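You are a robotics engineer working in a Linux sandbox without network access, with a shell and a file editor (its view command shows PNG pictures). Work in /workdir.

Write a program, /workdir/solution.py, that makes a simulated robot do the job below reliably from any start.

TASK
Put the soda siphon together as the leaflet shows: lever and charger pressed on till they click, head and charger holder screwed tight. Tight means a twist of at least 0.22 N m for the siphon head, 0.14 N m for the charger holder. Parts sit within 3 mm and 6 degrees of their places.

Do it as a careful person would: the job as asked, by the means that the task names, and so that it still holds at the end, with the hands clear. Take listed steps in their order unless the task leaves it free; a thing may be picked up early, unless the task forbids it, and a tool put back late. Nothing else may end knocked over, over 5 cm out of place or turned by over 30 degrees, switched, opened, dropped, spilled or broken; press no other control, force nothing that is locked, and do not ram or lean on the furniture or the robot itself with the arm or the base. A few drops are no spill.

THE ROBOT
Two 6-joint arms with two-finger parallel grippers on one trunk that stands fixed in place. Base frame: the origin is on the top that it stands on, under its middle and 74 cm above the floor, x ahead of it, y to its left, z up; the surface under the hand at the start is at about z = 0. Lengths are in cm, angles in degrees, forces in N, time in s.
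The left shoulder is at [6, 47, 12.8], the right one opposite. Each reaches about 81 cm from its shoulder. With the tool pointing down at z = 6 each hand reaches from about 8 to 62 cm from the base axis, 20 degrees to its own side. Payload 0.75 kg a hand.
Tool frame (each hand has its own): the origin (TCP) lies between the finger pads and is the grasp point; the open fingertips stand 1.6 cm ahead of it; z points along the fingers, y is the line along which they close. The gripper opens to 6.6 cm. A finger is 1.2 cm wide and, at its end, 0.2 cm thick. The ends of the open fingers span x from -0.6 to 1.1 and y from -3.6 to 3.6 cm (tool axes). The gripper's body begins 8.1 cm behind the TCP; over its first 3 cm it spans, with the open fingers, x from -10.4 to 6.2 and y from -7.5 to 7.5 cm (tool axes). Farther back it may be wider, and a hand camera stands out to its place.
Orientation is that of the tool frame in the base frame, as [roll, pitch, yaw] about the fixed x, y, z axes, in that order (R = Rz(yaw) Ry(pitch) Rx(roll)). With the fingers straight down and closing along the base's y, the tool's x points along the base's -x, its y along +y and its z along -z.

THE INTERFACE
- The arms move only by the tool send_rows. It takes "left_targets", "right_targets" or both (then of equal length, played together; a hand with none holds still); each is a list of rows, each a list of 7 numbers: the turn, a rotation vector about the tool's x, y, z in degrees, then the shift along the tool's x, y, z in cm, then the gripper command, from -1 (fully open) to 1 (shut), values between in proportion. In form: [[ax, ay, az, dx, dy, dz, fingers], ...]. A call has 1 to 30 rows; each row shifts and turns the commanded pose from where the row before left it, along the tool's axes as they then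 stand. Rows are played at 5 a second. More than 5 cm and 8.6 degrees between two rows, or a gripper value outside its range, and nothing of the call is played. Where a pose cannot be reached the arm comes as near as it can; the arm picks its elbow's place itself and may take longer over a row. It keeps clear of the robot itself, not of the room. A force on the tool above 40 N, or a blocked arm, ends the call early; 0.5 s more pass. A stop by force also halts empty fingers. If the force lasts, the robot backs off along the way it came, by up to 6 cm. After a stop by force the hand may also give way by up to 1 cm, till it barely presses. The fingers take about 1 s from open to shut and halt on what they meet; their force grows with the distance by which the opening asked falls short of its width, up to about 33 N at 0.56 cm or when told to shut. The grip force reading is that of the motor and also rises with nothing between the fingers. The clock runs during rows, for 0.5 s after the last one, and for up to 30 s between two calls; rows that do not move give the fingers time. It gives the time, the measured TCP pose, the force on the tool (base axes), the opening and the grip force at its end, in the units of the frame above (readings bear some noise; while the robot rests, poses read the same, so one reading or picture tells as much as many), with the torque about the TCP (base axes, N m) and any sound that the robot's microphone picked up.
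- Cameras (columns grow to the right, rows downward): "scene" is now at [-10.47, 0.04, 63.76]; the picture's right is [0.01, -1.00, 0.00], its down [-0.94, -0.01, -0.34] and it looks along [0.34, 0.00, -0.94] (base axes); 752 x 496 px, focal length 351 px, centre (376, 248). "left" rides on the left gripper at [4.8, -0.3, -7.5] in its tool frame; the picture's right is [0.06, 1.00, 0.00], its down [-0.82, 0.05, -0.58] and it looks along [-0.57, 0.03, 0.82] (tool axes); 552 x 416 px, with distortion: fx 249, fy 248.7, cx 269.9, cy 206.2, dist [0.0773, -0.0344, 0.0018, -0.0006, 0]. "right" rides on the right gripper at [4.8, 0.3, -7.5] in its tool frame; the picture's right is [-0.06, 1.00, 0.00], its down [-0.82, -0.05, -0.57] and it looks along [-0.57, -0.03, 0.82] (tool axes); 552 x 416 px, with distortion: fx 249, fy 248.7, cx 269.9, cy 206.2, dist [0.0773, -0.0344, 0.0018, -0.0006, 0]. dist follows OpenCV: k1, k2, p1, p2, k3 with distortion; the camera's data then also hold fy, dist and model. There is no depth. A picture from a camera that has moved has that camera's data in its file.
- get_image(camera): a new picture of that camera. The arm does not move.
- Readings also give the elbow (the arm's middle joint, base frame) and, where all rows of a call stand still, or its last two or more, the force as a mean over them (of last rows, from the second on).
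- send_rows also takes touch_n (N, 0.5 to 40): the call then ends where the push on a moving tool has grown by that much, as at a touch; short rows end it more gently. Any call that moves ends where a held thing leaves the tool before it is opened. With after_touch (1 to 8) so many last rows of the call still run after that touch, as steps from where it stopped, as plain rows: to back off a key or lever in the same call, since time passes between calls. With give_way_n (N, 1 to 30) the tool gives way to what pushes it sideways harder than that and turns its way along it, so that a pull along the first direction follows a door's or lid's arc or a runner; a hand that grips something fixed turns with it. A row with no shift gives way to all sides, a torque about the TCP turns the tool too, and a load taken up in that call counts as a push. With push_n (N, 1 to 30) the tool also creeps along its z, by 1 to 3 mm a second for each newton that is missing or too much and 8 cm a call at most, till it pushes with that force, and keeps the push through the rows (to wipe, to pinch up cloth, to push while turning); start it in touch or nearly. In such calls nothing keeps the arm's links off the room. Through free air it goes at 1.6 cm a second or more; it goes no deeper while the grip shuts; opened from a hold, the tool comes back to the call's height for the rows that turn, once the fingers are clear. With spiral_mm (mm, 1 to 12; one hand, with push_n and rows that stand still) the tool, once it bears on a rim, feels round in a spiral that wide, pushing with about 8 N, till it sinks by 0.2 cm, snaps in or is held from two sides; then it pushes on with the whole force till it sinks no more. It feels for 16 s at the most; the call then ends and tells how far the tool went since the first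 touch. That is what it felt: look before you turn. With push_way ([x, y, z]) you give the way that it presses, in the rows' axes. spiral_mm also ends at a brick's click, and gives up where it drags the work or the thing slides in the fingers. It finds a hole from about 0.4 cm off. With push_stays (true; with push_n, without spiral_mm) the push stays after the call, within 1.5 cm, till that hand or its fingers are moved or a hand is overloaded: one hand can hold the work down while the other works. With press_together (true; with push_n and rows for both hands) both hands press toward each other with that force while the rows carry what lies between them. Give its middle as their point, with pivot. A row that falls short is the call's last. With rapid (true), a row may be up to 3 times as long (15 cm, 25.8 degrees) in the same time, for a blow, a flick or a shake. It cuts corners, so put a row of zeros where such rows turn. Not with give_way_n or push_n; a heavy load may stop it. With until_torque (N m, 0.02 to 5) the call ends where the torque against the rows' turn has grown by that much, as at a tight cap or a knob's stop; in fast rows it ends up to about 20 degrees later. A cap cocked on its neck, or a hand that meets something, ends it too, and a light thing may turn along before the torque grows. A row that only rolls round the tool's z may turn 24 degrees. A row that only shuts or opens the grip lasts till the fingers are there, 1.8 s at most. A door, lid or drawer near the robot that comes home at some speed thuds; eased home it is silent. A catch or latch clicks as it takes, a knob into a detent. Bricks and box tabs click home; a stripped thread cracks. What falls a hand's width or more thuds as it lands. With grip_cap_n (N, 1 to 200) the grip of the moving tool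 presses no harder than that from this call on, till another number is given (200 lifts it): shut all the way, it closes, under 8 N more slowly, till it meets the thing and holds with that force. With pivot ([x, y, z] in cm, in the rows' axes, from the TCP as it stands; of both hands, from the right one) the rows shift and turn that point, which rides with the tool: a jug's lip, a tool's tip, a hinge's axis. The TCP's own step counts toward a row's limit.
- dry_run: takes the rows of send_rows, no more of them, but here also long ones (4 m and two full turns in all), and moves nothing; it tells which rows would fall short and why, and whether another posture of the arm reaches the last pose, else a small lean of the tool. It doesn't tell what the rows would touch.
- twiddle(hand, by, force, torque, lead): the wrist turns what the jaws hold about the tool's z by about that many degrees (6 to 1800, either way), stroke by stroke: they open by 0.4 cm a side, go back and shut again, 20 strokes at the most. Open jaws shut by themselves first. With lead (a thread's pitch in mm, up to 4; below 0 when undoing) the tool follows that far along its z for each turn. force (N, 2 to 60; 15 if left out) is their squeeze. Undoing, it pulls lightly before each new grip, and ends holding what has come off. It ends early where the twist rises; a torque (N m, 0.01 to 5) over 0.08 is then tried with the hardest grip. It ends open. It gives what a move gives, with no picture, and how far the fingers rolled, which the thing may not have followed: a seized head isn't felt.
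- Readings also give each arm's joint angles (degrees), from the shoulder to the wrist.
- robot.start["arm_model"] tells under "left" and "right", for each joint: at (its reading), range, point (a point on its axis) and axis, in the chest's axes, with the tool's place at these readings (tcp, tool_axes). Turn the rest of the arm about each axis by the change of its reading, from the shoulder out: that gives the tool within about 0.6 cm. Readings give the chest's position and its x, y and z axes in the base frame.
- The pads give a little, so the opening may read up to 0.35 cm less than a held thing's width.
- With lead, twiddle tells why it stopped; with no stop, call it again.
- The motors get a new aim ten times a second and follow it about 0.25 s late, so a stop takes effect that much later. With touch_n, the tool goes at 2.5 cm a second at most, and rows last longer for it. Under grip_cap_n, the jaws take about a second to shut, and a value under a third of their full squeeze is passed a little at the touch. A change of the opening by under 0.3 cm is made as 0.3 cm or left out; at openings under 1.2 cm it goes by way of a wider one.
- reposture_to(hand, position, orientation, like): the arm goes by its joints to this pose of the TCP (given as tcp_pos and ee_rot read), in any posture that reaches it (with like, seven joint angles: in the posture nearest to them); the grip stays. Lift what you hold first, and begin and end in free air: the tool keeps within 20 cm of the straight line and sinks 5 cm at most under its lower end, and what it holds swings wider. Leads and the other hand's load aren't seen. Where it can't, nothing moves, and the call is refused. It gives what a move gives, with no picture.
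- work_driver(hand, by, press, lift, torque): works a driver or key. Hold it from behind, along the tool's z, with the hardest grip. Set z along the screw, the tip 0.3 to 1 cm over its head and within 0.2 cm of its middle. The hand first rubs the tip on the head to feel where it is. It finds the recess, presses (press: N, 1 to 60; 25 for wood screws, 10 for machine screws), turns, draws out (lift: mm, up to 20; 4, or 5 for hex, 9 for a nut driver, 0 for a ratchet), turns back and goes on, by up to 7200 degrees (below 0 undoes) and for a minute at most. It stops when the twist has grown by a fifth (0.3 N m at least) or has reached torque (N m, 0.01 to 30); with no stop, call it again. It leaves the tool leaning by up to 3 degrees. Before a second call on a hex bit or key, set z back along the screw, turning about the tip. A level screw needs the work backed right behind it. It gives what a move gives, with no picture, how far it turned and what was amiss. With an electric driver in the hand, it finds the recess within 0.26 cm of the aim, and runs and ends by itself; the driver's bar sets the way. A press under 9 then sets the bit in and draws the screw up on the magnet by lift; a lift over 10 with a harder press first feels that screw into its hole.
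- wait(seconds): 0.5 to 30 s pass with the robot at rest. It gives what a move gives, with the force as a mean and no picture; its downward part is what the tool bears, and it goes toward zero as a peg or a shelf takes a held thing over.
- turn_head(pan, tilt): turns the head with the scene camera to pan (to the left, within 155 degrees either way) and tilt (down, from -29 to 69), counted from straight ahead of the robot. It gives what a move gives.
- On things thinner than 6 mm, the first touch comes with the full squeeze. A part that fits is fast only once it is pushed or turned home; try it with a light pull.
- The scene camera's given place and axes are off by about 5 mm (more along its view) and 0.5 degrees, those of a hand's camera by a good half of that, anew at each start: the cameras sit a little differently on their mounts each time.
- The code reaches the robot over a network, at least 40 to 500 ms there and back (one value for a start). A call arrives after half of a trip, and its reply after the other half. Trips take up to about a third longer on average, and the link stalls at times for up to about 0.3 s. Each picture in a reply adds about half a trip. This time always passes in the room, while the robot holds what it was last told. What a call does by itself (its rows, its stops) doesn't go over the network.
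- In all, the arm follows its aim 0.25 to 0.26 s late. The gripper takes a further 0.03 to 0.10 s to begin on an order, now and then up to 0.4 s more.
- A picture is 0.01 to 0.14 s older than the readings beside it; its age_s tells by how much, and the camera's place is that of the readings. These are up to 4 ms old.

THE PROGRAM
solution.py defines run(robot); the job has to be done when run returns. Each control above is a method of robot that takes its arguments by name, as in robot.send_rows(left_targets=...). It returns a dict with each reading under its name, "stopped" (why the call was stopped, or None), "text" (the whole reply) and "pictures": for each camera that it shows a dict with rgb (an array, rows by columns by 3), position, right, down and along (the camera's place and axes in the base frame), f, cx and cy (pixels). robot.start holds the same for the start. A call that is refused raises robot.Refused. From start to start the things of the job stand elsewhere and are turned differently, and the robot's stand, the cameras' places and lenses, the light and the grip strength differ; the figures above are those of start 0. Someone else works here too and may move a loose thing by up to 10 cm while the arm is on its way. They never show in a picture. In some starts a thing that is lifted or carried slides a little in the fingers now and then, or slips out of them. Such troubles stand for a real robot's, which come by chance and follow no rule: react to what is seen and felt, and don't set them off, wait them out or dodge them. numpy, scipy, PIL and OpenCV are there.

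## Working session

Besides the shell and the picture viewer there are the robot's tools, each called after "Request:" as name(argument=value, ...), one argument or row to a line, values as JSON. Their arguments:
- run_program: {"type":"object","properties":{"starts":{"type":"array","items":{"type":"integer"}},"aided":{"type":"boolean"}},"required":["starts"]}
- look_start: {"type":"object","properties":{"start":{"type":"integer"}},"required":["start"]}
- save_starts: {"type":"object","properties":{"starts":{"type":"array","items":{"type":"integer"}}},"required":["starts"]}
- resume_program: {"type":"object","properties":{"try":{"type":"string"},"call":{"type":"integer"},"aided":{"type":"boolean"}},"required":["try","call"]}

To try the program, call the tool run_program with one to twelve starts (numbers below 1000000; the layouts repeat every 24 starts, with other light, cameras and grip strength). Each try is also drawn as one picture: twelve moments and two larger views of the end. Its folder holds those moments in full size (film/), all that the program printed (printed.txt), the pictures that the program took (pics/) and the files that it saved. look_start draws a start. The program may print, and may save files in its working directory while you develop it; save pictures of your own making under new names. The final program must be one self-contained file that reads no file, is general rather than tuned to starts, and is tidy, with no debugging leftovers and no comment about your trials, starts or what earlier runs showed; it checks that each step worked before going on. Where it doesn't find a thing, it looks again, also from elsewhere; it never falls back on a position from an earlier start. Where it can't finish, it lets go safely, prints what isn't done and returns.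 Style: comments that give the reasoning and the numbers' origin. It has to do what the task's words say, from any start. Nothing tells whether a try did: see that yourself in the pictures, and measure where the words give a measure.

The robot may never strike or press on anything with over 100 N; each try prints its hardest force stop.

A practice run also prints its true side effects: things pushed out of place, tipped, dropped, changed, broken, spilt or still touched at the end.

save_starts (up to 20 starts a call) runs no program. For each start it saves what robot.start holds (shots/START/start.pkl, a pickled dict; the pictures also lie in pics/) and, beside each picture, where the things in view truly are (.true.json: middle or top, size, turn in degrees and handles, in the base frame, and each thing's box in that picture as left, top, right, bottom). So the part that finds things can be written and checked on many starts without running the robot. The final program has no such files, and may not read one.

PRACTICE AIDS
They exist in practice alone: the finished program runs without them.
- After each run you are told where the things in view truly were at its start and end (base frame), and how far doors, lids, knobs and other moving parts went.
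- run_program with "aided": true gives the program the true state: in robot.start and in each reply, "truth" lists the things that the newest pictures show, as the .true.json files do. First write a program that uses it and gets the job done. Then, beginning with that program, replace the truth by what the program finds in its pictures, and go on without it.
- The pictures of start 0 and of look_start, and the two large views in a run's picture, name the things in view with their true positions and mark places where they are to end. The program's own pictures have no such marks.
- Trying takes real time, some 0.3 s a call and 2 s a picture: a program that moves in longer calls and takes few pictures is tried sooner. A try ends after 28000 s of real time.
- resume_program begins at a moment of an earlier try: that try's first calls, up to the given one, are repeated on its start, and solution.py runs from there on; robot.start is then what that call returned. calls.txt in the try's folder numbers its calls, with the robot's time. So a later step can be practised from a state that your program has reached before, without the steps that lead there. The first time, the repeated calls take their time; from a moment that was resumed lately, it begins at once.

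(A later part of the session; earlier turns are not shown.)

```bash
cd /workdir; cat src/g_find.py src/j_cell.py
```

```text
# ---------------------------------------------------------------- finding parts

def ring(radius, z, x=0.0):
    return [(x + a, b, z) for a, b in hoop(radius, 4)]


def rod(a, b, count=4):
    return list(np.linspace(a, b, count))


# Points of each part that show the same paint from whichever side it is seen.
MARKS = {
    "bottle": {"teal": ring(1.5, 3) + ring(1.5, 7) + ring(2, 12)},
    "block": {"birch": [(x, y, 3) for x in (-8.5, -3, 3, 8.5) for y in (-2.6, 2.6)]},
    "dip tube": {"grey": ring(0.8, 13.9), "pale": rod((0, 0, 5), (0, 0, 11))},
    "head": {"gold": ring(0.75, 4.6, SOCKET), "white": ring(1, 4.5), "black": [(0, -3, 3.45), (0, -4.2, 3.3), (0, -5, 2.1)]},
    "holder": {"black": ring(0.8, 0.8) + ring(0.8, 3.5) + ring(0.8, 6.2)},
    "charger": {"gold": rod((0, 0, 0.4), (0, 0, 1.5), 2) + ring(0.5, 3) + ring(0.5, 5.8)},
    "lever": {"black": ring(0.5, 0.8) + rod((0.4, 1.5, 1.35), (0.4, 4.8, 0.4), 3) + rod((-0.4, 1.5, 1.35), (-0.4, 4.8, 0.4), 3)},
    "neck tube": {"white": ring(1.1, 4.8), "pale": ring(0.6, 0.8) + ring(0.6, 2.5)},
    "gasket": {"red": ring(1, 0.6)},
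}
ROUND = ("bottle", "neck tube", "dip tube", "gasket", "charger", "holder")


def resting(name, *turned):
    """The part's pose when it lies on the table, so turned, with its middle over the origin."""
    R = rot(turned or (0, 0, 0))
    return pose(-(R @ SHAPES[name].centre) * (1, 1, 0) - (SHAPES[name].quads @ R[2]).min() * Z, R)


# How each part may lie: first as it is laid out, then as it may end up after a fall.
RESTS = {name: [resting(name)] for name in MARKS}
RESTS["dip tube"] = [pose(0.6 * Z), resting("dip tube", 0, 85.8, 0)]
RESTS["neck tube"] += [resting("neck tube", 0, 85.3, 0), resting("neck tube", 0, 180, 0)]
RESTS["charger"] = [resting("charger", 0, 90, 0)]
RESTS["holder"] = [resting("holder", 0, 90, 0), resting("holder"), resting("holder", 0, 180, 0)]


GRID = np.mgrid[-30:46:0.6, -54:54:0.6, 0:1].transpose(1, 2, 3, 0)[:, :, 0]


def agreement(views, paint, height):
    """A map of the table: the mean amount of this paint at this height, over the views that see the spot."""
    points, total, count = GRID.reshape(-1, 3) + height * Z, 0, 0.3
    for view in views:
        if round(height) not in view.maps:
            view.maps[round(height)] = view.sees(points)
        seen = view.maps[round(height)]
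        total, count = total + seen * view.amount(paint, view.project(points)), count + seen
    return (total / count).reshape(GRID.shape[:2])


def search(name, rest, views, things):
    """Likely poses of the part on the table: where the views agree on its paint, then where on all its marks."""
    marks = [(paint, apply(rest, np.array(points, float)), 1 / len(MARKS[name])) for paint, points in MARKS[name].items()]
    paint, anchor = marks[0][0], marks[0][1].mean(0)
    around = np.c_[hoop(1.3, 12).clip(-1, 1) * (np.ptp(apply(rest, HULL[name]), axis=0)[:2] / 2 + 1), [anchor[2]] * 12]
    marks.append((paint, around, -1))
    grid = GRID + anchor[2] * Z
    taken = distance(STAND + [s for thing in things.items() if thing[0] not in (name, "block") for s in placed(*thing)], grid)
    votes, size = agreement(views, paint, anchor[2]), 3 if name in ("block", "bottle") else 1
    votes = cv2.GaussianBlur(votes, (0, 0), size) - cv2.GaussianBlur(votes, (0, 0), 4 * size)
    votes *= ramp(cv2.GaussianBlur(agreement(views, "wood", 0), (0, 0), 9), 0.15, 0.4) * (taken > 0.9)
    peaks = np.argwhere((votes == cv2.dilate(votes, np.ones((7, 7)))) & (votes > 0.05))
    turns = np.arange(0, 360, 360 if name in ROUND and abs(rest[2, 2]) > 0.9 else 10)
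    shifts = np.mgrid[-1:1:13j, -1:1:13j, 0:1].reshape(3, -1).T * np.clip(np.ptp(marks[0][1][:, :2]) / 2, 1.2, 4)
    found = []
    for peak in peaks[np.argsort(-votes[tuple(peaks.T)])][:10]:
        spot = grid[tuple(peak)]
        T = pose((spot + shifts)[:, None], spin(Z, turns * 1.0)) @ pose(-anchor)
        near = [view for view in views if view.sees(spot[None])[0]]
        merit = sum(weight * view.amount(paint, view.project(apply(T, points))).mean(-1)
                    for view in near for paint, points, weight in marks) / (len(near) + 0.3)
        if near:
            # The marks hardly tell a part's two ends apart, so the best of the opposite turns is tried too.
            first = merit.max(0).argmax()
            for k in {first, np.where(abs(wrap(turns - turns[first])) > 120, merit.max(0), -1).argmax()}:
                found.append((merit[:, k].max(), T[merit[:, k].argmax(), k] @ rest))
    return [T for merit, T in sorted(found, key=lambda pair: -pair[0])[:5] if merit > 0.2]


def ribs_first(T, views):
    """Whether the holder's ribs are at the end where pose T has its opening. They run on past its middle, so the
    stripes there are those of the ribbed end."""
    around, z = np.meshgrid(np.radians(np.arange(0, 360, 7.5)), np.r_[1.7:2.4:6j, 3.2:3.8:6j, 4.6:5.3:6j])
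    normals = np.stack([np.cos(around), np.sin(around), 0 * z], -1)
    points, unlike = apply(T, 1.33 * normals + z[..., None] * Z), np.zeros(2)
    for view in views:
        facing = (normals @ T[:3, :3].T * unit(view.eye - points)).sum(-1) > 0.6
        seen = (facing & view.sees(points.reshape(-1, 3)).reshape(z.shape)).all(0)
        grey = np.log(sample(view.rgb, view.project(points)).mean(-1) + 10).reshape(3, 6, -1).mean(1)
        stripes = np.roll(grey, 1, 1) - np.roll(grey, -1, 1)
        unlike += (abs(stripes[::2] - stripes[1]) * seen).sum(1) / norm(view.eye - T[:3, 3]) ** 2
    return unlike[0] < unlike[1]


def on_table(name, T, views, things, shift=0.5):
    """Fit a part that stands or lies on the table."""
    middle = apply(T, SHAPES[name].centre)
    spins = name not in ROUND or abs(T[2, 2]) < 0.9
    views = sorted((view for view in views if view.sees(apply(T, HULL[name])).mean() > 0.15),
                   key=lambda view: norm(view.eye - middle))[:6]
    others = [thing for thing in things.items() if thing[0] != name]
    return fit(SHAPES[name], T, views, (shift, shift, 0.1, 0.01, 0.01, 6 if spins else 0.01), others, pose(middle))


def find(name, views, things):
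    best = None, 0.0
    for rest in RESTS[name]:
        for T in search(name, rest, views, things):
            T, share = on_table(name, T, views, things)
            if share > best[1] and distance(STAND, apply(T, HULL[name])).min() > -0.5:
                best = T, share
        if best[1] > 0.45:
            break
    if name == "holder" and best[1] and abs(best[0][2, 2]) < 0.5 and ribs_first(best[0], views):
        best = on_table(name, best[0] @ pose(7 * Z, rot(180 * X)), views, things, 0.2)
    return best


# ---------------------------------------------------------------- the workplace

# Where the left hand looks from at the start (the right one mirrors it): x, y, z, azimuth, tilt, roll. The poses turn
# every joint, for the calibration, and their pictures cover the table on that side.
SURVEY = ((17, 9, 23, 60, 0, 0), (-6, 24, 23, 0, 0, 0), (8, 24, 25, -15, 35, 0), (12, 28, 24, 0, 0, 0),
          (19, 9, 23, -40, 0, 0), (15, 15, 24, -110, 30, -60), (-6, 20, 23, -90, 0, 0), (9, 20, 24, -135, 0, 0),
          (0, 24, 25, -110, 40, 120), (16, 13, 26, -60, 45, 180), (22, 30, 24, 175, 0, 0), (22, 26, 24, -90, 0, 0))
TALLEST = 16.5   # of the loose parts: the dip tube in its block
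SURE = 0.3       # a part counts as seen when this share of its outline lies on edges; the right pose gives 0.5 to 0.9


class Cell:
    """The two arms, the cameras, and what is known of the things on the table."""

    def __init__(self, robot):
        self.robot, self.sounds = robot, []
        self.arms = left, right = Arm(robot, "left", self.sounds), Arm(robot, "right", self.sounds)
        left.other, right.other = right, left
        self.things, self.wood, self.head_error = {}, {}, np.zeros(6)
        self.fitted, self.fast = [], set()   # the parts that are on the bottle, and those of them made fast
        self.missing = {}                    # things to look for, each with its last pose if it has one
        self.steadying = None                # the arm that holds the bottle still
        self.arranged, self.attempts = False, 0

    def free_arms(self):
        return [arm for arm in self.arms if not arm.load and arm is not self.steadying]

    def look(self, arm=None):
        """A new view from this arm's camera, or from the head's."""
        camera = arm.hand if arm else "scene"
        view = View(self.robot.get_image(camera=camera)["pictures"][camera], self.arms, arm)
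        view.wood = self.wood.get(camera)
        view.camera = view.camera if arm else nudge(view.given, self.head_error)
        return view

    def park(self, arm, **options):
        side = SIDE[arm.hand]
        q = arm.joints(pose((27, 44 * side, 29), aimed(-20 * side, 0)), 1)
        if abs(q - arm.q).max() > 5:
            arm.travel(q, self.things, **options)

    def get_clear(self, arm, way, far):
        """Straight along way by about far, or as much as brings the hand and what it holds into the clear."""
        lengths = np.arange(1.0, 17)
        q = arm.joints(pose(lengths[:, None] * way) @ arm.tool)
        room = np.where(((q > LOW) & (q < HIGH)).all(1), arm.clearance(np.nan_to_num(q), self.things), -99).clip(max=1.4)
        open_ = np.logical_and.accumulate(room > np.maximum.accumulate(room) - 0.5)   # not past anything else
        arm.slide(pose(lengths[(room - 0.05 * abs(lengths - far))[open_].argmax()] * way) @ arm.tool, pace=0.9)

    def let_go(self):
        """Free the hand that holds the bottle still."""
        arm, self.steadying = self.steadying, None
        if arm:
            arm.grip(OPEN)
            self.get_clear(arm, -arm.tool[:3, 2], 6)
            self.park(arm)

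    def tour(self, arm):
        side, views, arm.opening = SIDE[arm.hand], [], OPEN
        for x, y, z, azimuth, tilt, roll in SURVEY:
            q = arm.joints(pose((x, side * y, z), aimed(side * azimuth, tilt, side * roll)), 1)
            if in_range(q) and arm.clearance(q[None], self.things, floor=TALLEST)[0] > 2:
                arm.travel(q, self.things, floor=TALLEST)
                views.append(self.look(arm))
        self.park(arm, floor=TALLEST)
        return views

    def survey(self):
        """Look the table over with all three cameras, calibrate them, and find the things."""
        self.robot.turn_head(pan=0, tilt=69)
        scene = self.look()
        scene.wood = self.wood["scene"] = np.median(scene.table_colours(), 0)
        self.things["leaflet"], share = find_leaflet(scene)
        self.park(self.arms[1], floor=TALLEST)
        views = []
        for arm in self.arms:
            own = self.tour(arm)
            self.wood[arm.hand] = np.median(np.concatenate([view.table_colours() for view in own]), 0)
            for view in own:
                view.wood = self.wood[arm.hand]
            views += own
        views.append(self.look())
        calibration = Calibration(self.arms, views)
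        for name in MARKS:
            self.relocate(name, views)
        calibration.ground(self.things)
        self.head_error = calibration.head
        self.things["leaflet"], share = find_leaflet(views[-1])
        for name in MARKS:
            if not (name in self.things and self.sighted(name, views) or self.relocate(name, views)):
                self.missing[name] = self.things.pop(name, None)
        # The table is where there is wood, or where a thing stands on it.
        stood = distance([s for thing in without(self.things, "leaflet").items() for s in placed(*thing)], GRID + Z) < 2
        self.table = cv2.blur(np.maximum(ramp(agreement(views, "wood", 0), 0.1, 0.4), stood), (17, 17)) > 0.8

    def mark(self, name):
        """The part by which a thing is recognised: the bottle's neck is hidden by whatever has been put on it."""
        return (["bottle"] + self.fitted)[:5][-1] if name == "bottle" else name

    def update(self, name, T):
        """Take note of a part's pose. The bottle and the parts on it move as one."""
        siphon = ["bottle"] + self.fitted
        if name in siphon and name in self.things:
            old = self.things[name]
            step = pose(T[:3, 3] * (1, 1, 0), rot(gap(old, T)[5] * Z)) @ pose(-old[:3, 3] * (1, 1, 0))
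            self.things.update({part: step @ self.things[part] for part in siphon})
        self.things[name] = T
        for part in self.fitted:
            self.things.setdefault(part, seat_of(part, self.things))

    def sighted(self, name, views, shift=0.4):
        """Whether the thing is seen about where it is thought to be; if so, its pose is made more exact."""
        part = self.mark(name)
        T, share = on_table(part, self.things[part], views, self.things, shift)
        note("sighted", part, share, gap(self.things[part], T))
        show(views[-1], part, T, list(without(self.things, part).items()), len(views) < 5)
        if share > SURE:
            self.update(part, T)
        return share > SURE

    def confirm(self, name, views, shift=0.4):
        if not self.sighted(name, views, shift):
            self.missing[name] = self.things[name]
            raise Setback(f"the {name} is not where it was")

    def seated(self, name, last, views):
        """Whether the part, last known at that pose, is seen to rest on its seat; if so, it counts as put on."""
        step, seat = STEPS[name], seat_of(name, self.things)
        seat = pose(seat[:3, 3], rot(heading(last[:3, 0]) * Z)) if name == "head" else seat
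        T, share = fit(SHAPES[name], pose(0.6 * step.rest * Z) @ seat, views,
                       (0.12, 0.12, 0.25, 2, 2, 0.01 if name in ROUND else 5), list(without(self.things, name).items()))
        off = gap(seat, T)
        note("seated", name, share, off)
        show(views[-1], name, T, list(without(self.things, name).items()))
        if share > SURE and off[2] < step.most and norm(off[3:5]) < 10:
            self.things[name] = nudge(seat, off * (0, 0, 1, 0, 0, 1))
            self.fitted.append(name)
        return name in self.fitted

    def relocate(self, name, views):
        """Search the whole of these views for a thing."""
        if self.mark(name) == name:
            T, share = find(name, views, self.things)
            note("find", name, share, T is not None and T[:3, 3], T is not None and T[:3, 2])
            if share > SURE:
                self.update(name, T)
            return share > SURE
        for T in search(name, RESTS[name][0], views, without(self.things, *self.fitted))[:2]:
            for yaw in range(0, 360, 15 if "head" in self.fitted else 360):
                self.update(name, T @ turn(yaw * Z))
                if on_table(self.mark(name), self.things[self.mark(name)], views, self.things, 0.8)[1] > 1.3 * SURE:
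                    return self.sighted(name, views, 0.8)
        return False

    def look_round(self, spot):
        """Views of this spot from three sides."""
        arm = min(self.free_arms(), key=lambda arm: norm(spot - shoulder(arm.hand)))
        views, arm.opening = [], OPEN
        azimuth, tilt, far = np.mgrid[0:360:20, 0:41:20, 23:33:9].reshape(3, -1)
        tools = pose(spot, aimed(azimuth, tilt)) @ pose(2.5 * X - far[:, None] * Z)
        starts, costs = postures(arm, tools[:, None], self.things, 2, floor=TALLEST)
        for third in np.split(np.arange(len(tools)), 3):
            k = third[(costs + tilt / 20 + far / 10)[third].argmin()]
            if costs[k] < np.inf:
                arm.travel(starts[k], self.things, floor=TALLEST)
                views.append(self.look(arm))
        self.park(arm, floor=TALLEST)
        return views

    def seek(self, name):
        """Look for a thing: first round its last place, then over the whole table."""
        last, views = self.missing[name], []
        due = last is not None and [name] == list(STEPS)[len(self.fitted):][:1]   # it may have fallen onto its seat
        for everywhere in (False, True):
            if everywhere or not self.free_arms():
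                self.let_go()
            if everywhere:
                views += [view for arm in self.free_arms() for view in self.tour(arm)]
            elif last is not None:
                views += self.look_round(last[:3, 3] * (1, 1, 0) + 6 * Z * (name == "bottle"))
            views.append(self.look())
            if due and self.seated(name, last, views) or self.relocate(name, views):
                del self.missing[name]
                self.arranged &= name != "bottle"
                return
        raise Setback(f"the {name} is nowhere to be seen")

    def review(self):
        """See from the head's camera whether all things are still in their places, and look for those that are not."""
        view = self.look()
        for name in without(self.things, "leaflet", *self.fitted, *["bottle"] * bool(self.steadying)):
            part = self.mark(name)
            T, others = self.things[part], list(without(self.things, part).items())
            if view.outline(SHAPES[part], T, others)[3].sum() > 35:
                share = fit(SHAPES[part], T, [view], (0.25, 0.25, 0.1, 0.01, 0.01, 2), others)[1]
                note("   review", part, share)
                if share < 0.4 * SURE:
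                    self.missing[name] = self.things[name]
        for name in MARKS:
            if name in self.missing:
                self.seek(name)

    def free_spots(self, name):
        """Spots of the table where the part would stand free, and how much room it would have there."""
        spots = GRID[::2, ::2][self.table[::2, ::2]]
        others = without(self.things, name, *self.fitted)
        room = distance(STAND + [s for thing in others.items() for s in placed(*thing)], spots + 0.7 * Z)
        room -= norm(apply(RESTS[name][0], HULL[name])[:, :2], axis=1).max()
        return spots[room > 1.5], room[room > 1.5]
```

```bash
cd /workdir; cat src/i_grasp.py src/k_hand.py
```

```text
# ---------------------------------------------------------------- steps and grasps

# The leaflet's steps in their order: the part that each one goes on, and its seat in that part's frame. Then, as
# heights above the seat: where the two first meet, where the part is let go, and the most at which it counts as put on.
Step = namedtuple("Step", "base seat entry rest most")
STEPS = {
    "neck tube": Step("bottle", (0, 0, 10.8), 4.6, 0.65, 1.1),
    "dip tube": Step("neck tube", (0, 0, -8.95), 13.75, 0.15, 0.55),
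    "gasket": Step("dip tube", (0, 0, 13.95), 1.35, 0.2, 0.75),
    "head": Step("gasket", (0, 0, -1.6), 2.4, 0.72, 1.05),
    "lever": Step("head", (0, 0, 4.63), 0.87, 0.15, 0.55),
    "charger": Step("head", (SOCKET, 0, 3.6), 1.25, 0.6, 0.95),
    "holder": Step("charger", (0, 0, 0.25), 6.25, 0.7, 1.4),
}
ORDER = ["table", "block", "bottle", *STEPS]

# Where the pads take each part and along which line they close (in its frame; None: any line across its axis), how
# far the tips reach past that point, the lowest they may go, the width there, and the squeeze (N). The tubes and the
# gasket are light and may give, so they are held gently. The head is held a little away from socket and spout.
Grip = namedtuple("Grip", "point across depth floor width force")
GRIPS = {
    "bottle": Grip((0, 0, 14.5), None, 0.7, 13.6, 2.95, 200),
    "neck tube": Grip((0, 0, 4.7), None, 0.5, 0, 2.8, 12),
    "dip tube": Grip((0, 0, 14.7), None, 0.8, 13.95, 0.96, 20),
    "gasket": Grip((0, 0, 0.45), None, 0.5, 0, 2.68, 8),
    "head": Grip((-0.14, 0.14, 2.2), unit(X + Y), 0.4, 0, 4.1, 200),
    "lever": Grip((0, 0, 0.8), X, 0.8, 0, 1.57, 200),
    "charger": Grip((0, 0, 3.5), None, 0.8, 0, 1.76, 200),
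    "holder": Grip((0, 0, 4.6), None, 0.9, 0, 2.68, 200),
}
# To bring a part out of a tight spot, it may also be taken by its stem, its handle or an end.
SPARE = {
    "head": [Grip((0, 0, 5.1), across, 0.4, 4.6, 0.8, 200) for across in (X, Y)],
    "lever": [Grip((0, y, 1.79 - 0.29 * y), X, 0.5, 0, 1.38, 200) for y in (2.3, 3.8)],
    "charger": [GRIPS["charger"]._replace(point=(0, 0, z)) for z in (2.6, 5.4)],
    "holder": [GRIPS["holder"]._replace(point=(0, 0, z)) for z in (1.5, 5.8)],
}
SLACK = 1.2   # the fingers come to a part this much wider than it is; it is found to within 0.2
BACK = 5.5    # from this far back along the fingers, the hand camera has a good view of what is to be taken


def holds(arm, width):
    """Whether the fingers are shut on something of this width; the pads give a little."""
    return abs(arm.width - width + 0.12) < 0.4


def spins(T, step=15):
    return T[..., None, :, :] @ pose(R=spin(Z, np.arange(0.0, 360, step)))


def seat_of(name, things):
    return things[STEPS[name].base] @ pose(STEPS[name].seat)


def on_seat(name, things):
    """Where the part may go, and from how high it comes down. Only the lever has a right way round."""
    return spins(seat_of(name, things), 360 if name == "lever" else 15), STEPS[name].entry + 2.5


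def laid_out(name, spots, step=15):
    """The part's poses at these spots of the table, turned all ways."""
    return spins(pose(spots), step) @ RESTS[name][0]


def grasps(name, T, grip, askew=(0,)):
    """Tool poses that take the part at T, at all tilts, and a cost for each. The fingers close level and square to the
    part, or off both by the angles in askew."""
    across = np.cross(Z, T[:3, 2]) if grip.across is None else T[:3, :3] @ grip.across
    ways = np.arange(0, 360, 15) if norm(across) < 0.7 else heading(across) + np.array([90, -90])
    azimuth, tilt, skew, slant = np.reshape(np.meshgrid(ways, np.arange(-60, 61, 7.5), askew, askew), (4, -1))
    point, floor = apply(T, np.array(grip.point)), T[2, 3] + grip.floor if T[2, 2] > 0.7 else 0
    dip = 0.5 * abs(np.sin(np.radians(tilt))) + (grip.width + SLACK) / 2 * abs(np.sin(np.radians(slant)))
    depth = np.minimum(grip.depth, (point[2] - floor - 0.13 - dip) / np.cos(np.radians(tilt)))   # for the lowest corner
    tools = pose(point, spin(Z, azimuth + skew) @ spin(X, slant) @ aimed(0, tilt))
    tools = tools @ pose((depth - TIP)[:, None] * Z - PAD_X * X)
    keep = depth > 0.08
    if grip is GRIPS["head"]:   # the hand may lean away from socket and spout, but not over them
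        keep &= (tools[:, :3, 2] @ T[:3, :3] @ (Y - X) < 0.01) & (skew == 0) & (slant == 0)
    return tools[keep], ((tilt / 30) ** 2 + (abs(skew) + abs(slant)) / 15)[keep]


def liking(name, loads):
    """For putting a part on: a cost for the tool's lean against its axis (positive: camera underneath). Charger and
    holder lie, so they are taken crosswise, with the camera above once they are upright."""
    lean = np.degrees(np.arctan2(-loads[:, 0, 2], -loads[:, 2, 2]))
    cost = (wrap(lean + 70 * (name in ("charger", "holder"))) / 25) ** 2
    if name in ("neck tube", "dip tube", "charger", "holder"):
        cost += 6 * (abs(lean + 33) < 18)   # the camera would look along the part, and not see its end
    return cost + 6 * (name == "dip tube") * (lean > 23)   # its end would be out of the picture


def squared(grip, load):
    """The part's pose in the tool's frame once the pads have centred and squared it. A round part's turn about its own
    axis is all one, so its y is taken along the fingers' closing."""
    if grip.across is None:
        load = load @ turn((heading(load[1, :3]) - 90) * Z)
    across, point = load[:3, :3] @ (Y if grip.across is None else grip.across), apply(load, np.array(grip.point))
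    return pose(point * (1, 0, 1), rot(np.degrees(np.cross(across, Y)) * np.sign(across[1]))) @ pose(-point) @ load


def postures(arm, ways, things, least=0.25, **options):
    """For each way (a few tool poses on a straight line): the joint angles at its start and a cost, which is
    infinite unless all of it is in reach and free. Cheap means: much room, and the joints far from their ends."""
    starts, costs = np.zeros((len(ways), 6)), np.full(len(ways), np.inf)
    for bend in (1, -1):
        q = arm.joints(ways, bend)
        k = np.nonzero(in_range(q).all(1) & (np.ptp(q, axis=1).max(1) < 60))[0]
        if len(k):
            q = q[k]
            batches = np.array_split(q.reshape(-1, 6), len(k) // 50 + 1)
            room = np.concatenate([arm.clearance(batch, things, **options) for batch in batches]).reshape(len(k), -1).min(1)
            strain = (2 * ramp(q[..., 2], 58, 28) + 2 * ramp(abs(q[..., 4]), 45, 18) + ramp(q[..., 4], 105, 120)
                      + abs(q[..., 3]) / 150 + ramp(abs(q[..., 5]), 120, 170))
            cost = 1 / np.clip(room, 0.05, 3) + strain.max(1) + 0.5 * (bend < 0)
            better = (room > least) & (cost < costs[k])
            starts[k[better]], costs[k[better]] = q[better, 0], cost[better]
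    return starts, costs


def from_behind(tools, back=BACK):
    return tools[:, None] @ pose(np.outer((-back, -back / 2, 0), Z))


def from_above(tools, high, low=0.0):
    return pose(np.outer((high, (high + low) / 2, low), Z)) @ tools[:, None]


def without(things, *names):
    return {name: T for name, T in things.items() if name not in names}


def best_apart(points, merit, count, apart):
    """The best of the points, no two of them closer than apart."""
    chosen = []
    for point in points[np.argsort(-merit)]:
        if len(chosen) < count and all(norm(point - other) > apart for other in chosen):
            chosen.append(point)
    return chosen


# ---------------------------------------------------------------- taking and putting

# A way to take a part: its cost, the arm, the grip, the part's pose in the tool's frame, and the joint angles before it.
Plan = namedtuple("Plan", "cost arm grip load start")
RELAY = 9.0   # the cost of setting a part down on the way and taking it anew; a plain transfer costs about 2 in all


class Handler(Cell):
    def around(self, name, things):
        """All but this thing and what rides on it."""
        return without(things, name, *self.fitted * (name == "bottle"))

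    def picks(self, name, things, arms, aside=False):
        """The ways to take the part, cheapest first: to put it on, or just to set it aside. Each new attempt at a step
        shuffles them more."""
        spare, found = SPARE.get(name, []) * aside, []
        for rank, grip in enumerate([GRIPS[name]] + spare):
            tools, awkward = grasps(name, things[name], grip, (0, -15, 15) if spare else (0,))
            loads = inv(tools) @ things[name]
            for arm in arms:
                starts, costs = postures(arm, from_behind(tools), self.around(name, things),
                                         opening=grip.width + SLACK, load=None, near=["table"])
                costs += awkward + bool(rank) if aside else liking(name, loads)
                costs += 0.5 * self.attempts * arm.random.random(len(costs))
                found += [Plan(costs[k], arm, grip, loads[k], starts[k]) for k in np.nonzero(costs < np.inf)[0]]
        return sorted(found, key=lambda pick: pick.cost)

    def places(self, arm, name, grip, load, target, things):
        """Joint angles and costs for bringing the part, held like this, straight down onto each of the target's goals."""
        goals, rise = target
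        return postures(arm, from_above(goals @ inv(load), rise, 0.7), self.around(name, things), 0.2,
                        opening=grip.width + 0.8, load=(name, load), near=ORDER[:ORDER.index(name)])

    def plan(self, name, picks, target, things, known=None):
        """The cheapest of the picks, counting what it costs to put the part on the target with it; known keeps such
        costs for the next call."""
        best, known = Plan(np.inf, None, None, None, None), {} if known is None else known
        for pick in picks:
            if pick.cost + 0.5 < best.cost:
                load = squared(pick.grip, pick.load)
                key = pick.arm.hand, pick.grip.point, *load[:3, :3].round(1).ravel()
                if key not in known:
                    known[key] = self.places(pick.arm, name, pick.grip, load, target, things)[1].min()
                if pick.cost + known[key] < best.cost:
                    best = pick._replace(cost=pick.cost + known[key])
        return best

    def take(self, name, plan):
        grip, arm, views = plan.grip, plan.arm, []
        note("take", name, plan.cost, arm.hand, plan.start, plan.load[:3, 2], grip.point)
        arm.opening = grip.width + SLACK
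        arm.travel(plan.start, self.things)
        for back in (2.2, 0.9):
            views.append(self.look(arm))
            self.confirm(name, views)
            arm.slide(self.things[name] @ inv(plan.load) @ pose(-back * Z), free=True)
        if arm.creep(self.things[name] @ inv(plan.load), arm.tool[:3, 2]) > 0.35:
            raise Setback(f"the fingers met something on their way round the {name}")
        load = squared(grip, inv(arm.tool) @ self.things[name])
        arm.grip(0, grip_cap_n=grip.force)
        note("grip", name, arm.width, arm.reply[arm.hand + "_grasp_force"])
        if not holds(arm, grip.width):
            self.missing[name] = self.things[name]
            raise Setback(f"the fingers missed the {name}")
        arm.load, arm.grasp, self.things = (name, load), grip, self.around(name, self.things)
        self.get_clear(arm, Z, 2)
        return arm

    def in_hand(self, arm):
        """A new view, from which is measured how the part sits in the fingers. It can only have slid or swung
        between the pads: by little as a rule, so a wide search has to fit clearly better to be believed."""
        (name, load), view = arm.load, self.look(arm)
        frame = view.tool @ pose((PAD_X, 0, TIP - arm.grasp.depth))
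        fits = [fit(SHAPES[name], view.tool @ load, [view], spread_, frame=frame)
                for spread_ in ((0.1, 0.04, 0.1, 0.7, 2, 0.7), (0.5, 0.05, 0.5, 1, 12, 1))]
        T, share = fits[int(fits[1][1] > fits[0][1] + 0.1)]
        note("in hand", name, fits[0][1], fits[1][1], gap(inv(frame) @ view.tool @ load, inv(frame) @ T))
        show(view, name, T)
        if share > SURE:
            arm.load = name, inv(view.tool) @ T
        view.held = [(SHAPES[name], view.tool @ arm.load[1])]
        return view

    def release(self, arm, T, spare):
        """Open the fingers by spare, leaving the part at pose T, and draw back."""
        name, arm.load = arm.load[0], None
        self.update(name, T)
        arm.push(0 * Z, hold=0)
        arm.grip(arm.grasp.width + spare, grip_cap_n=200)
        self.get_clear(arm, -arm.tool[:3, 2], 5)

    def carry(self, arm, target):
        """Bring the held part over the best of the target's goals, and tell which that is."""
        name, load = arm.load
        starts, costs = self.places(arm, name, arm.grasp, load, target, self.things)
        k = (costs + 0.03 * norm((starts - arm.q) * PACE, axis=1)).argmin()
        if costs[k] == np.inf:
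            raise Setback(f"the {name} cannot be put there the way it is held")
        arm.travel(starts[k], self.things)
        return target[0][k]

    def on_spots(self, name, poses):
        """These poses on the table as a target; a round part that lies may also be rolled over."""
        return spins(poses, 180 if name in ("charger", "holder") else 360).reshape(-1, 4, 4), 3

    def put(self, arm, target):
        """Set the held part down."""
        name, goal = arm.load[0], self.carry(arm, target)
        if self.mark(name) == name:
            self.in_hand(arm)
        arm.approach(pose(-0.1 * Z) @ goal @ inv(arm.load[1]), -Z, 0.9, force=2)
        self.release(arm, goal, 1.6)
        self.confirm(name, [self.look(arm)])
        self.park(arm)

    def set_down(self, arm):
        """Free the hand: the dip tube goes back into its block, any other part onto a free spot close by."""
        name = arm.load[0]
        if name == "dip tube" and "block" in self.things:
            return self.put(arm, (spins(self.things["block"] @ RESTS[name][0]), 4.5))
        spots, room = self.free_spots(name)
        spots = best_apart(spots, np.minimum(room, 5) - 0.2 * norm(spots - arm.tool[:3, 3], axis=1), 10, 4)
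        self.put(arm, self.on_spots(name, laid_out(name, spots, 30)))

    def relay(self, name, arms, direct):
        """Set the part down where one of these arms can take it better, if that costs less than direct; tell whether it
        did."""
        spots, room = self.free_spots(name)
        middle = 12 * X + 0.3 * np.mean([shoulder(arm.hand) for arm in arms], 0) * Y
        spots = best_apart(spots, np.minimum(room, 5) - 0.15 * norm(spots - middle, axis=1), 20, 4.5)
        poses = laid_out(name, spots, 30).reshape(-1, 12 if name in ("neck tube", "gasket") else 1, 4, 4)
        seat, known, onward, best = on_seat(name, self.things), {}, [], None
        for T in poses:
            things = {**self.things, name: T[0]}
            onward.append(self.plan(name, self.picks(name, things, arms), seat, things, known).cost + RELAY - 4)
        picks = self.picks(name, self.things, self.free_arms(), aside=True)
        for k in np.argsort(onward)[:60]:
            if picks and onward[k] + picks[0].cost + 0.5 < direct:
                target = self.on_spots(name, poses[k])
                plan = self.plan(name, picks[:150], target, self.things)
                if onward[k] + plan.cost < direct:
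                    direct, best = onward[k] + plan.cost, (plan, target)
        if best:
            note("relay", name, direct, best[1][0][0, :3, 3])
            self.put(self.take(name, best[0]), best[1])
        return bool(best)
```

```bash
cd /workdir; cat src/l_place.py src/m_fasten.py src/n_job.py
```

```text
# ---------------------------------------------------------------- putting the parts on

MOVE = 4.0   # what moving the bottle costs, over and above its grasp
# Where a part that has landed on the rim tries next: along the camera's view, which is the less certain, and across.
PECKS = np.array([(0, 0), (0.15, 0), (-0.15, 0), (0, 0.13), (0, -0.13), (0.3, 0), (-0.3, 0)])


def imagined(view, tool):
    """The view's outlook if the tool were at that pose."""
    other, step = copy.copy(view), tool @ inv(view.tool)
    other.tool, other.camera, other.held = tool, step @ view.camera, [(shape, step @ T) for shape, T in view.held]
    return other


def flank(view, foot):
    """The step sideways from this point to the middle of the bottle's teal flank, or None if that is not in view."""
    side, across = unit(np.cross(Z, foot - view.eye)), np.linspace(-5.5, 5.5, 111)
    points = foot + across[:, None, None] * side + np.linspace(2, 10, 17)[:, None] * Z
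    teal = np.percentile(view.amount("teal", view.project(points)), 75, axis=1)   # past fingers and lettering
    band = across[teal > 0.5]
    note("flank", len(band), band[[0, -1]] if len(band) else None)
    return side * (band[0] + band[-1]) / 2 if 45 < len(band) < 72 else None


class Placer(Handler):
    def station(self, things):
        """The cheapest way to work on the bottle where it stands: one hand round its flank, camera underneath, the other
        turning freely above the head and above wherever the socket may end. Its load is the bottle's foot."""
        foot = pose(things["bottle"][:3, 3] * (1, 1, 0))
        loose = without(things, "bottle", *list(STEPS)[:4], *self.fitted)
        azimuth, tilt, high = np.mgrid[0:360:10, 70:91:10, 6.5:10.1:1].reshape(3, -1)
        tools = pose(high[:, None] * Z, aimed(azimuth, tilt)) @ pose(-0.6 * Z)
        tops = foot @ pose(np.array([(0, 0, 17.5), *ring(SOCKET, 24)])[:, None], aimed(np.arange(0, 360, 30), 0))
        plans = []
        for arm in self.free_arms():
            turning = postures(arm.other, from_above(tops.reshape(-1, 4, 4), 4), loose, opening=5.3, load=None)[1]
            starts, costs = postures(arm, from_behind(foot @ tools, 6), {**loose, "work": foot}, opening=OPEN)
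            costs += 0.5 * self.attempts * arm.random.random(len(costs))
            k = costs.argmin()   # the wrist's stop always takes one of the twelve turns
            cost = costs[k] + np.minimum(np.sort(turning.reshape(5, -1))[:, :-1], 60).mean()
            plans.append(Plan(cost, arm, None, inv(tools[k]), starts[k]))
        return min(plans, key=lambda plan: plan.cost)

    def steady(self):
        """Have one hand hold the bottle still, and give the other."""
        if not self.steadying:
            plan = self.station(self.things)
            if plan.cost == np.inf:
                raise Setback("no hand can hold the bottle where it stands")
            arm, foot = plan.arm, self.things["bottle"][:3, 3] * (1, 1, 0)
            note("steady", plan.cost, arm.hand, plan.start)
            arm.opening = OPEN
            arm.travel(plan.start, self.things)
            for back in (3.5, 1):   # the open fingers pass the bottle by only 3 mm
                step = flank(self.look(arm), foot)
                if step is None:
                    self.missing["bottle"] = self.things["bottle"]
                    raise Setback("the bottle is not where it was")
                foot = foot + step
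                arm.slide(pose(foot) @ inv(plan.load) @ pose(-back * Z), pace=0.7, free=back > 3)
            arm.creep(pose(foot) @ inv(plan.load), arm.tool[:3, 2], step=0.35)
            arm.grip(0, grip_cap_n=200)
            note("held", arm.width, arm.reply[arm.hand + "_grasp_force"])
            if not holds(arm, 6.1):
                raise Setback("the fingers are not round the bottle")
            self.steadying = arm
        return self.steadying.other

    def putters(self, name, things):
        """The arms that may put the part on. The charger wedges in its socket, so the bottle is held for it."""
        return [self.station(things).arm.other] if name == "charger" and not self.steadying else self.free_arms()

    def plan_for(self, name, things):
        return self.plan(name, self.picks(name, things, self.putters(name, things)), on_seat(name, things), things)

    def outlook(self, spot):
        """What the steps to come would cost with the bottle at this spot: those before the head, and the rest."""
        things, costs = {**self.things, "bottle": pose(spot)}, np.zeros(2)
        for k, name in enumerate(STEPS):
            if name not in self.fitted:
                cost = self.plan_for(name, things).cost
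                if cost > RELAY and name != "dip tube" and self.picks(name, things, self.arms, aside=True):
                    cost = RELAY   # only the dip tube cannot be stood anywhere else
                costs[int(k > 2)] += min(cost, 50)
            things[name] = seat_of(name, things)
            if name == "head":
                costs[1] += 2 * min(self.station(things).cost, 50)
        return costs

    def arrange(self):
        """Stand the bottle where the steps to come are easiest. That is about 41 cm from the shoulder of the arm that
        screws: near enough for its tool to point straight down, and still in the other arm's reach."""
        free, room = self.free_spots("bottle")
        spots = [self.things["bottle"][:3, 3] * (1, 1, 0)]
        for hand in SIDE:
            near, far = (norm((free - shoulder(side))[:, :2], axis=1) for side in (hand, OTHER[hand]))
            spots += best_apart(free, np.minimum(room, 6) - 0.4 * abs(near - 41) - 0.5 * np.maximum(far - 60, 0), 7, 4.5)
        early, late = np.transpose([self.outlook(spot) for spot in spots])
        note("outlook", *[f"\n      {spot[:2]} {a:.1f} {b:.1f}" for spot, a, b in zip(spots, early, late)])
        # The bottle can be moved once more before the head goes on.
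        costs = early + (late if "gasket" in self.fitted else np.minimum(late, late.min() + 2 * MOVE))
        least, best, picks = costs[0], None, self.picks("bottle", self.things, self.arms, aside=True)
        for k in np.argsort(costs):
            if costs[k] + MOVE < least:
                target = self.on_spots("bottle", laid_out("bottle", spots[k]))
                plan = self.plan("bottle", picks, target, self.things)
                if costs[k] + MOVE + plan.cost < least:
                    least, best = costs[k] + MOVE + plan.cost, (plan, target)
        if best:
            note("move bottle", least, best[1][0][0, :3, 3])
            self.put(self.take("bottle", best[0]), best[1])
        self.arranged = True

    def vantages(self, arm, view, parts):
        """Two ways, one to each side, from here to where the camera sees much of these parts: across, then up or down.
        From right above them, the fingers and what they hold are in the way."""
        side = unit(arm.tool[:3, 1] * (1, 1, 0))
        shifts = np.mgrid[-7.5:7.6:2.5, -5:5.1:2.5, -5:2.6:2.5].reshape(3, -1).T
        steps = shifts @ np.array([np.cross(side, Z), side, Z])
        ways = pose(steps[:, None] * np.array([(1, 1, 0), (1, 1, 0.5), (1, 1, 1)])) @ arm.tool
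        q, merit = arm.joints(ways), np.zeros(len(ways))
        for k in np.nonzero(in_range(q).all(1) & (abs(q - arm.q).max((1, 2)) < 45) & (shifts[:, 1] != 0))[0]:
            if arm.clearance(q[k], self.things).min() > 1:
                merit[k] = sum(imagined(view, ways[k, 2]).outline(
                    SHAPES[part], self.things[part], list(without(self.things, part).items()))[3].sum() for part in parts)
        merit /= 1 + norm(shifts, axis=1) / 8
        best = [(merit * (sign * shifts[:, 1] > 0)).argmax() for sign in (1, -1)]
        note("vantages", shifts[best].tolist(), merit[best])
        return [ways[k, ::2] for k in dict.fromkeys(best) if merit[k] > 0]

    def line_up(self, arm, name):
        """Bring the held part over its seat and measure both in the same pictures, so that the arm's errors cancel.
        Gives the part's pose when it is home."""
        goal, base = self.carry(arm, on_seat(name, self.things)), STEPS[name].base
        turned, views, back = inv(seat_of(name, self.things)) @ goal, [self.in_hand(arm)], arm.tool
        for across, end in self.vantages(arm, views[0], {self.mark("bottle"), base}):
            arm.slide(back, across, end, free=True)
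            views.append(self.in_hand(arm))
            back = across
        arm.slide(back)
        self.confirm("bottle", views, 0.25)
        goal = seat_of(name, self.things) @ turned
        if name == "holder":   # the charger may lean a little in its socket, and it is its top that has to be met
            T, share = fit(SHAPES[base], self.things[base], views, (0.05, 0.05, 0.05, 1.5, 1.5, 0.01),
                           list(without(self.things, base).items()))
            note("charger top", share, gap(self.things[base], T))
            goal = pose((share > SURE) * (apply(T, 6 * Z) - apply(self.things[base], 6 * Z)) * (1, 1, 0)) @ goal
        return goal

    def wedge(self, arm):
        """Push the charger into its socket far enough to stand, and tell whether it went. It sinks by 0.15 to 0.4 cm for
        10 N there, and not at all on the rim."""
        heights = []
        for force in (3, 6, 9, 12):
            arm.push(-force * Z)
            heights.append(arm.tool[2, 3])
            note("   wedge", force, arm.bearing(-Z), arm.tool[:3, 3], rotvec((arm.tool @ arm.load[1])[:3, :3] @ spin(Z, -heading((arm.tool @ arm.load[1])[:3, 0]))), self.sounds)
            if heights[0] - heights[-1] > 0.3:
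                break
        return heights[0] - heights[-1] > 0.1

    def insert(self, arm, name, goal):
        """Lower the held part until it rests over its seat. Where it lands on the rim, feel for the opening."""
        step, side = STEPS[name], unit(arm.tool[:3, 1] * (1, 1, 0))
        inside = step.entry - 0.7 if step.entry > 3 else step.rest

        def height():
            return (arm.tool @ arm.load[1] - goal)[2, 3]

        def lower(start, end, shift):
            rim = apply(arm.load[1], max(step.entry - start, 0) * Z)   # the part's point that passes the rim
            arm.approach(pose(end * Z + shift) @ goal @ inv(arm.load[1]), -Z, start - end, point=rim)
            note("lowered", name, shift, height(), gap(goal, arm.tool @ arm.load[1]))

        def entered():
            limit = max(step.most, inside + 0.3)
            if name == "charger" and self.wedge(arm):
                return True
            if height() < limit:
                self.in_hand(arm)   # the rim may have pushed it up in the fingers instead
            return height() < limit

        for shift in PECKS @ np.array([np.cross(side, Z), side]):
            arm.slide(pose((step.entry + 1.5) * Z + shift) @ goal @ inv(arm.load[1]))
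            lower(step.entry + 0.4, inside, shift)
            if entered():
                break
        else:
            raise Setback(f"the {name} does not go in")
        if inside > step.rest:
            lower(step.rest + 0.6, step.rest, 0.5 * shift)
            if height() > step.most:
                raise Setback(f"the {name} sticks on its way down")

    def place(self, name):
        """Put the part on loosely, with whichever hand does it best."""
        arm = next((arm for arm in self.arms if arm.load), None)
        if not arm:
            if not self.arranged and "head" not in self.fitted:
                self.arrange()
            plan = self.plan_for(name, self.things)
            if self.steadying and plan.cost > 6:
                self.let_go()
                plan = self.plan_for(name, self.things)
            if plan.cost > RELAY and name != "dip tube" and self.relay(name, self.putters(name, self.things), plan.cost):
                return
            if not plan.arm:
                self.arranged = False
                raise Setback(f"no grasp brings the {name} to the bottle")
            arm = self.take(name, plan)
        if name == "charger" and not self.steadying:
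            self.park(arm)
            self.steady()
        goal = self.line_up(arm, name)
        self.insert(arm, name, goal)
        self.release(arm, arm.tool @ arm.load[1], 0.9)
        if not self.seated(name, self.things[name], [self.look(arm)]):
            self.missing[name] = self.things[name]
            raise Setback(f"the {name} is not seen on its seat")
        self.arranged &= name != "gasket"
        self.park(arm)


# ---------------------------------------------------------------- making the parts fast

# How each part is met from straight above: the fingertips' height over its seat, the opening, and the turns of the hand
# that are allowed (on the head the fingers have to miss socket and spout). Last, the twist (N m, as read) to which it is
# screwed. The reading includes about 0.1 of the wrist's friction, so both end at about twice what is asked.
Top = namedtuple("Top", "height opening azimuths twist")
TOPS = {
    "head": Top(1.7, 5.3, np.array([135, -45]), 0.56),
    "lever": Top(1.64, 0, np.arange(0, 360, 15), None),
    "charger": Top(4.3, 3.4, np.arange(0, 360, 15), None),
    "holder": Top(4.6, 4.2, np.arange(0, 360, 15), 0.48),
}
ROLL = np.eye(6)[5]


class Fastener(Placer):
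    def tops(self, name):
        """The tool's poses on the part from straight above. For screwing, the wrist's axis is the part's."""
        top, seat = TOPS[name], self.things[name] if name == "head" else seat_of(name, self.things)
        return seat @ pose(top.height * Z, aimed(top.azimuths, 0)) @ pose((0 if top.twist else -PAD_X, 0, -TIP))

    def reach_down(self, arm, name, margin=2.0):
        """Bring the hand down onto the part and, unless it is shut, take hold. Tell how far it can turn clockwise."""
        top, tools, loose = TOPS[name], self.tops(name), self.around("bottle", self.things)
        starts, costs = postures(arm, from_above(tools, 4), loose, opening=top.opening)
        turns, room = np.arange(0.0, 345, 5), np.zeros(len(tools))
        for k in np.nonzero(costs < np.inf)[0] if top.twist else ():
            q = arm.joints(tools[k], np.sign(starts[k, 4])) - SIDE[arm.hand] * turns[:, None] * ROLL
            room[k] = 5 * np.argmin(in_range(q) & (arm.clearance(q, loose, opening=top.opening) > 0.5)) - 5
        # For a press, the camera should look across the line from the head's axis to the socket, to see both.
        k = (costs + (-room if top.twist else abs(np.cos(np.radians(top.azimuths))))).argmin()
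        note("reach down", name, arm.hand, costs[k], room[k], starts[k])
        if costs[k] == np.inf:
            self.let_go()
            raise Setback(f"the {name} cannot be reached from above")
        arm.opening = top.opening
        arm.travel(starts[k], self.things, margin=margin)
        self.confirm("bottle", [self.look(arm)], 0.3)
        short = arm.approach(self.tops(name)[k], -Z, 0.9)
        note("short", short, arm.tool[:3, 3], self.things["head"][:3, 3])
        if short > 0.6:
            raise Setback(f"the fingers met something on their way to the {name}")
        if top.opening:
            arm.grip(0, grip_cap_n=200)
            note("grip", name, arm.width, arm.reply[arm.hand + "_grasp_force"])
            if not holds(arm, GRIPS[name].width):
                self.lose(name)
        return room[k]

    def lose(self, name):
        self.fitted.remove(name)
        self.missing[name] = self.things[name]
        raise Setback(f"the {name} is not on its seat")

    def leave(self, arm, name):
        """Ease off, open, and rise."""
        arm.push(0 * Z, rows=4, hold=0)
        arm.grip(TOPS[name].opening)
        arm.slide(pose(4 * Z) @ arm.tool)

    def stroke(self, arm, name, room, twists):
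        """Turn the held part clockwise by up to room: briskly while it runs free, in small steps once it bites. twists
        collects the readings. Tell whether it is tight."""
        way, start, goal = -SIDE[arm.hand], arm.q[5], TOPS[name].twist
        arm.push(-3 * Z, hold=0)
        while (rest := room - way * (arm.aim[5] - start)) > 1.5:
            if max(twists[-6:], default=0) > 0.2:
                arm.play([arm.aim + 1.5 * way * ROLL])
            else:   # the head's twist grows by 0.07 N m a degree, and a stop comes 0.25 s late: 4 degrees a row at most
                count = int(min(rest, 108) / 4) + 1
                arm.play(arm.aim + np.outer(np.arange(1, count + 1) / count, min(rest, 108) * way * ROLL), until_torque=0.15)
            twists.append(max(arm.reply[arm.hand + "_torque"][2], 0.21 if arm.reply["stopped"] else 0))
            note("   twist", arm.q[5], twists[-1], arm.other.reply[arm.other.hand + "_torque"][2], arm.tool[:3, 3], arm.width)
            # With a weak grip the pads slip before the goal; 30 steps are more than either thread takes to come tight.
            if twists[-1] > goal or len(twists) > 30 and min(twists[-30:]) > 0.2:
                if np.median(twists[-10:]) < 0.66 * goal > twists[-1]:
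                    raise Setback(f"the fingers slip on the {name}")
                return True
        return False

    def screw(self, name):
        arm, twists = self.steady(), []
        for count in range(14):   # the head takes about seven strokes, the holder four
            room = self.reach_down(arm, name, 0.5 if count else 2)
            start = arm.tool
            tight = self.stroke(arm, name, room, twists)
            self.things[name] = self.things[name] @ turn(gap(start, arm.tool)[5] * Z)
            if tight:
                self.fast.add(name)
            self.leave(arm, name)
            if tight:
                return self.park(arm)
        raise Setback(f"the {name} does not come tight")

    def listen(self):
        """A snap tells that the newest push fit has gone home, a pop that one has come off again."""
        for sound in self.sounds * ("head" in self.fast):
            if sound == "snap":
                self.fast.add("charger" if "lever" in self.fast else "lever")
            else:
                self.fast.discard("charger" if "charger" in self.fast and "holder" not in self.fitted else "lever")
            for name in self.fast.intersection(self.fitted, ("lever", "charger")):
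                self.things[name] = seat_of(name, self.things)
        self.sounds.clear()

    def press(self, name):
        """Press straight down, harder and harder, until it snaps. The lever is pressed with the shut fingertips: fingers
        that open from it would pull it off again."""
        arm = self.steady()
        self.reach_down(arm, name)
        start = arm.tool[2, 3]
        for force in range(6, 48, 2 + self.attempts):
            arm.push(-force * Z)
            note("   push", force, arm.bearing(-Z), arm.reply[arm.hand + "_force"], arm.tool[:3, 3], self.sounds)
            self.listen()
            if name in self.fast:
                break
            if arm.tool[2, 3] < start - 1.3:
                self.lose(name)
        arm.push(-2 * Z, rows=5)
        self.leave(arm, name)
        self.listen()
        if name not in self.fast:
            raise Setback(f"the {name} has not clicked")
        self.park(arm)


# ---------------------------------------------------------------- the job

ATTEMPTS = 7   # at one step


class Job(Fastener):
    def steps_left(self):
        self.listen()
        for name in STEPS:
            if name not in self.fitted:
                yield self.place, name
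            if name in TOPS and name not in self.fast:
                yield self.screw if TOPS[name].twist else self.press, name

    def recover(self, keep):
        """Get clear after a setback. A part that is still in the fingers may be kept for the next attempt."""
        for arm in self.arms:
            if arm is self.steadying:
                continue
            if arm.load:
                arm.grip(0)
                if not holds(arm, arm.grasp.width):
                    self.missing[arm.load[0]], arm.load = arm.tool @ arm.load[1], None
            if arm.clearance(arm.q[None], self.things)[0] < 1.4:
                if arm.load:
                    self.get_clear(arm, Z, 2)
                else:
                    arm.push(0 * Z, rows=4, hold=0)
                    arm.grip(min(arm.width + 1.2, OPEN) if arm.opening < arm.width - 0.3 else arm.opening, grip_cap_n=200)
                    self.get_clear(arm, -arm.tool[:3, 2], 5)
            if arm.load and (not keep or arm.load[0] == "bottle"):
                self.set_down(arm)
            # Where a tall thing has gone is not known, so the way is over the top of it.
            self.park(arm, floor=TALLEST * any(name in self.missing for name in ("bottle", "block", "dip tube")))

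    def assemble(self):
        """Always do the first step that is still open; what has failed is thus tried again."""
        trouble, fewest = False, np.inf
        while True:
            left = len(list(self.steps_left()))
            self.attempts, fewest = (self.attempts + 1) * (left >= fewest), min(left, fewest)
            if self.attempts >= ATTEMPTS:
                return
            try:
                if trouble:
                    self.recover(keep=self.attempts % 2 == 1)
                trouble = False
                if not left:
                    self.let_go()
                self.review()
                steps = list(self.steps_left())
                if not steps:
                    return self.let_go()
                save(self, f"{left}_{self.attempts}")
                note("STEP", steps[0][0].__name__, steps[0][1], self.arms[0].reply["time"])
                steps[0][0](steps[0][1])
            except (Setback, self.robot.Refused) as setback:
                print("Setback:", setback)
                note("SETBACK", setback)
                trouble = True

    def finish(self):
        """Leave the hands empty and clear, and tell what is not done."""
        for action in (lambda: self.recover(keep=False), self.let_go):
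            try:
                action()
            except (Setback, self.robot.Refused) as setback:
                print("Setback:", setback)
        left = [f"{action.__name__} the {name}" for action, name in self.steps_left()]
        print("Not done: " + ", ".join(left) if left else "The siphon is put together.")


def run(robot):
    job = Job(robot)
    try:
        job.survey()
        job.assemble()
    except (Setback, robot.Refused) as setback:
        print("Setback:", setback)
    job.finish()
```

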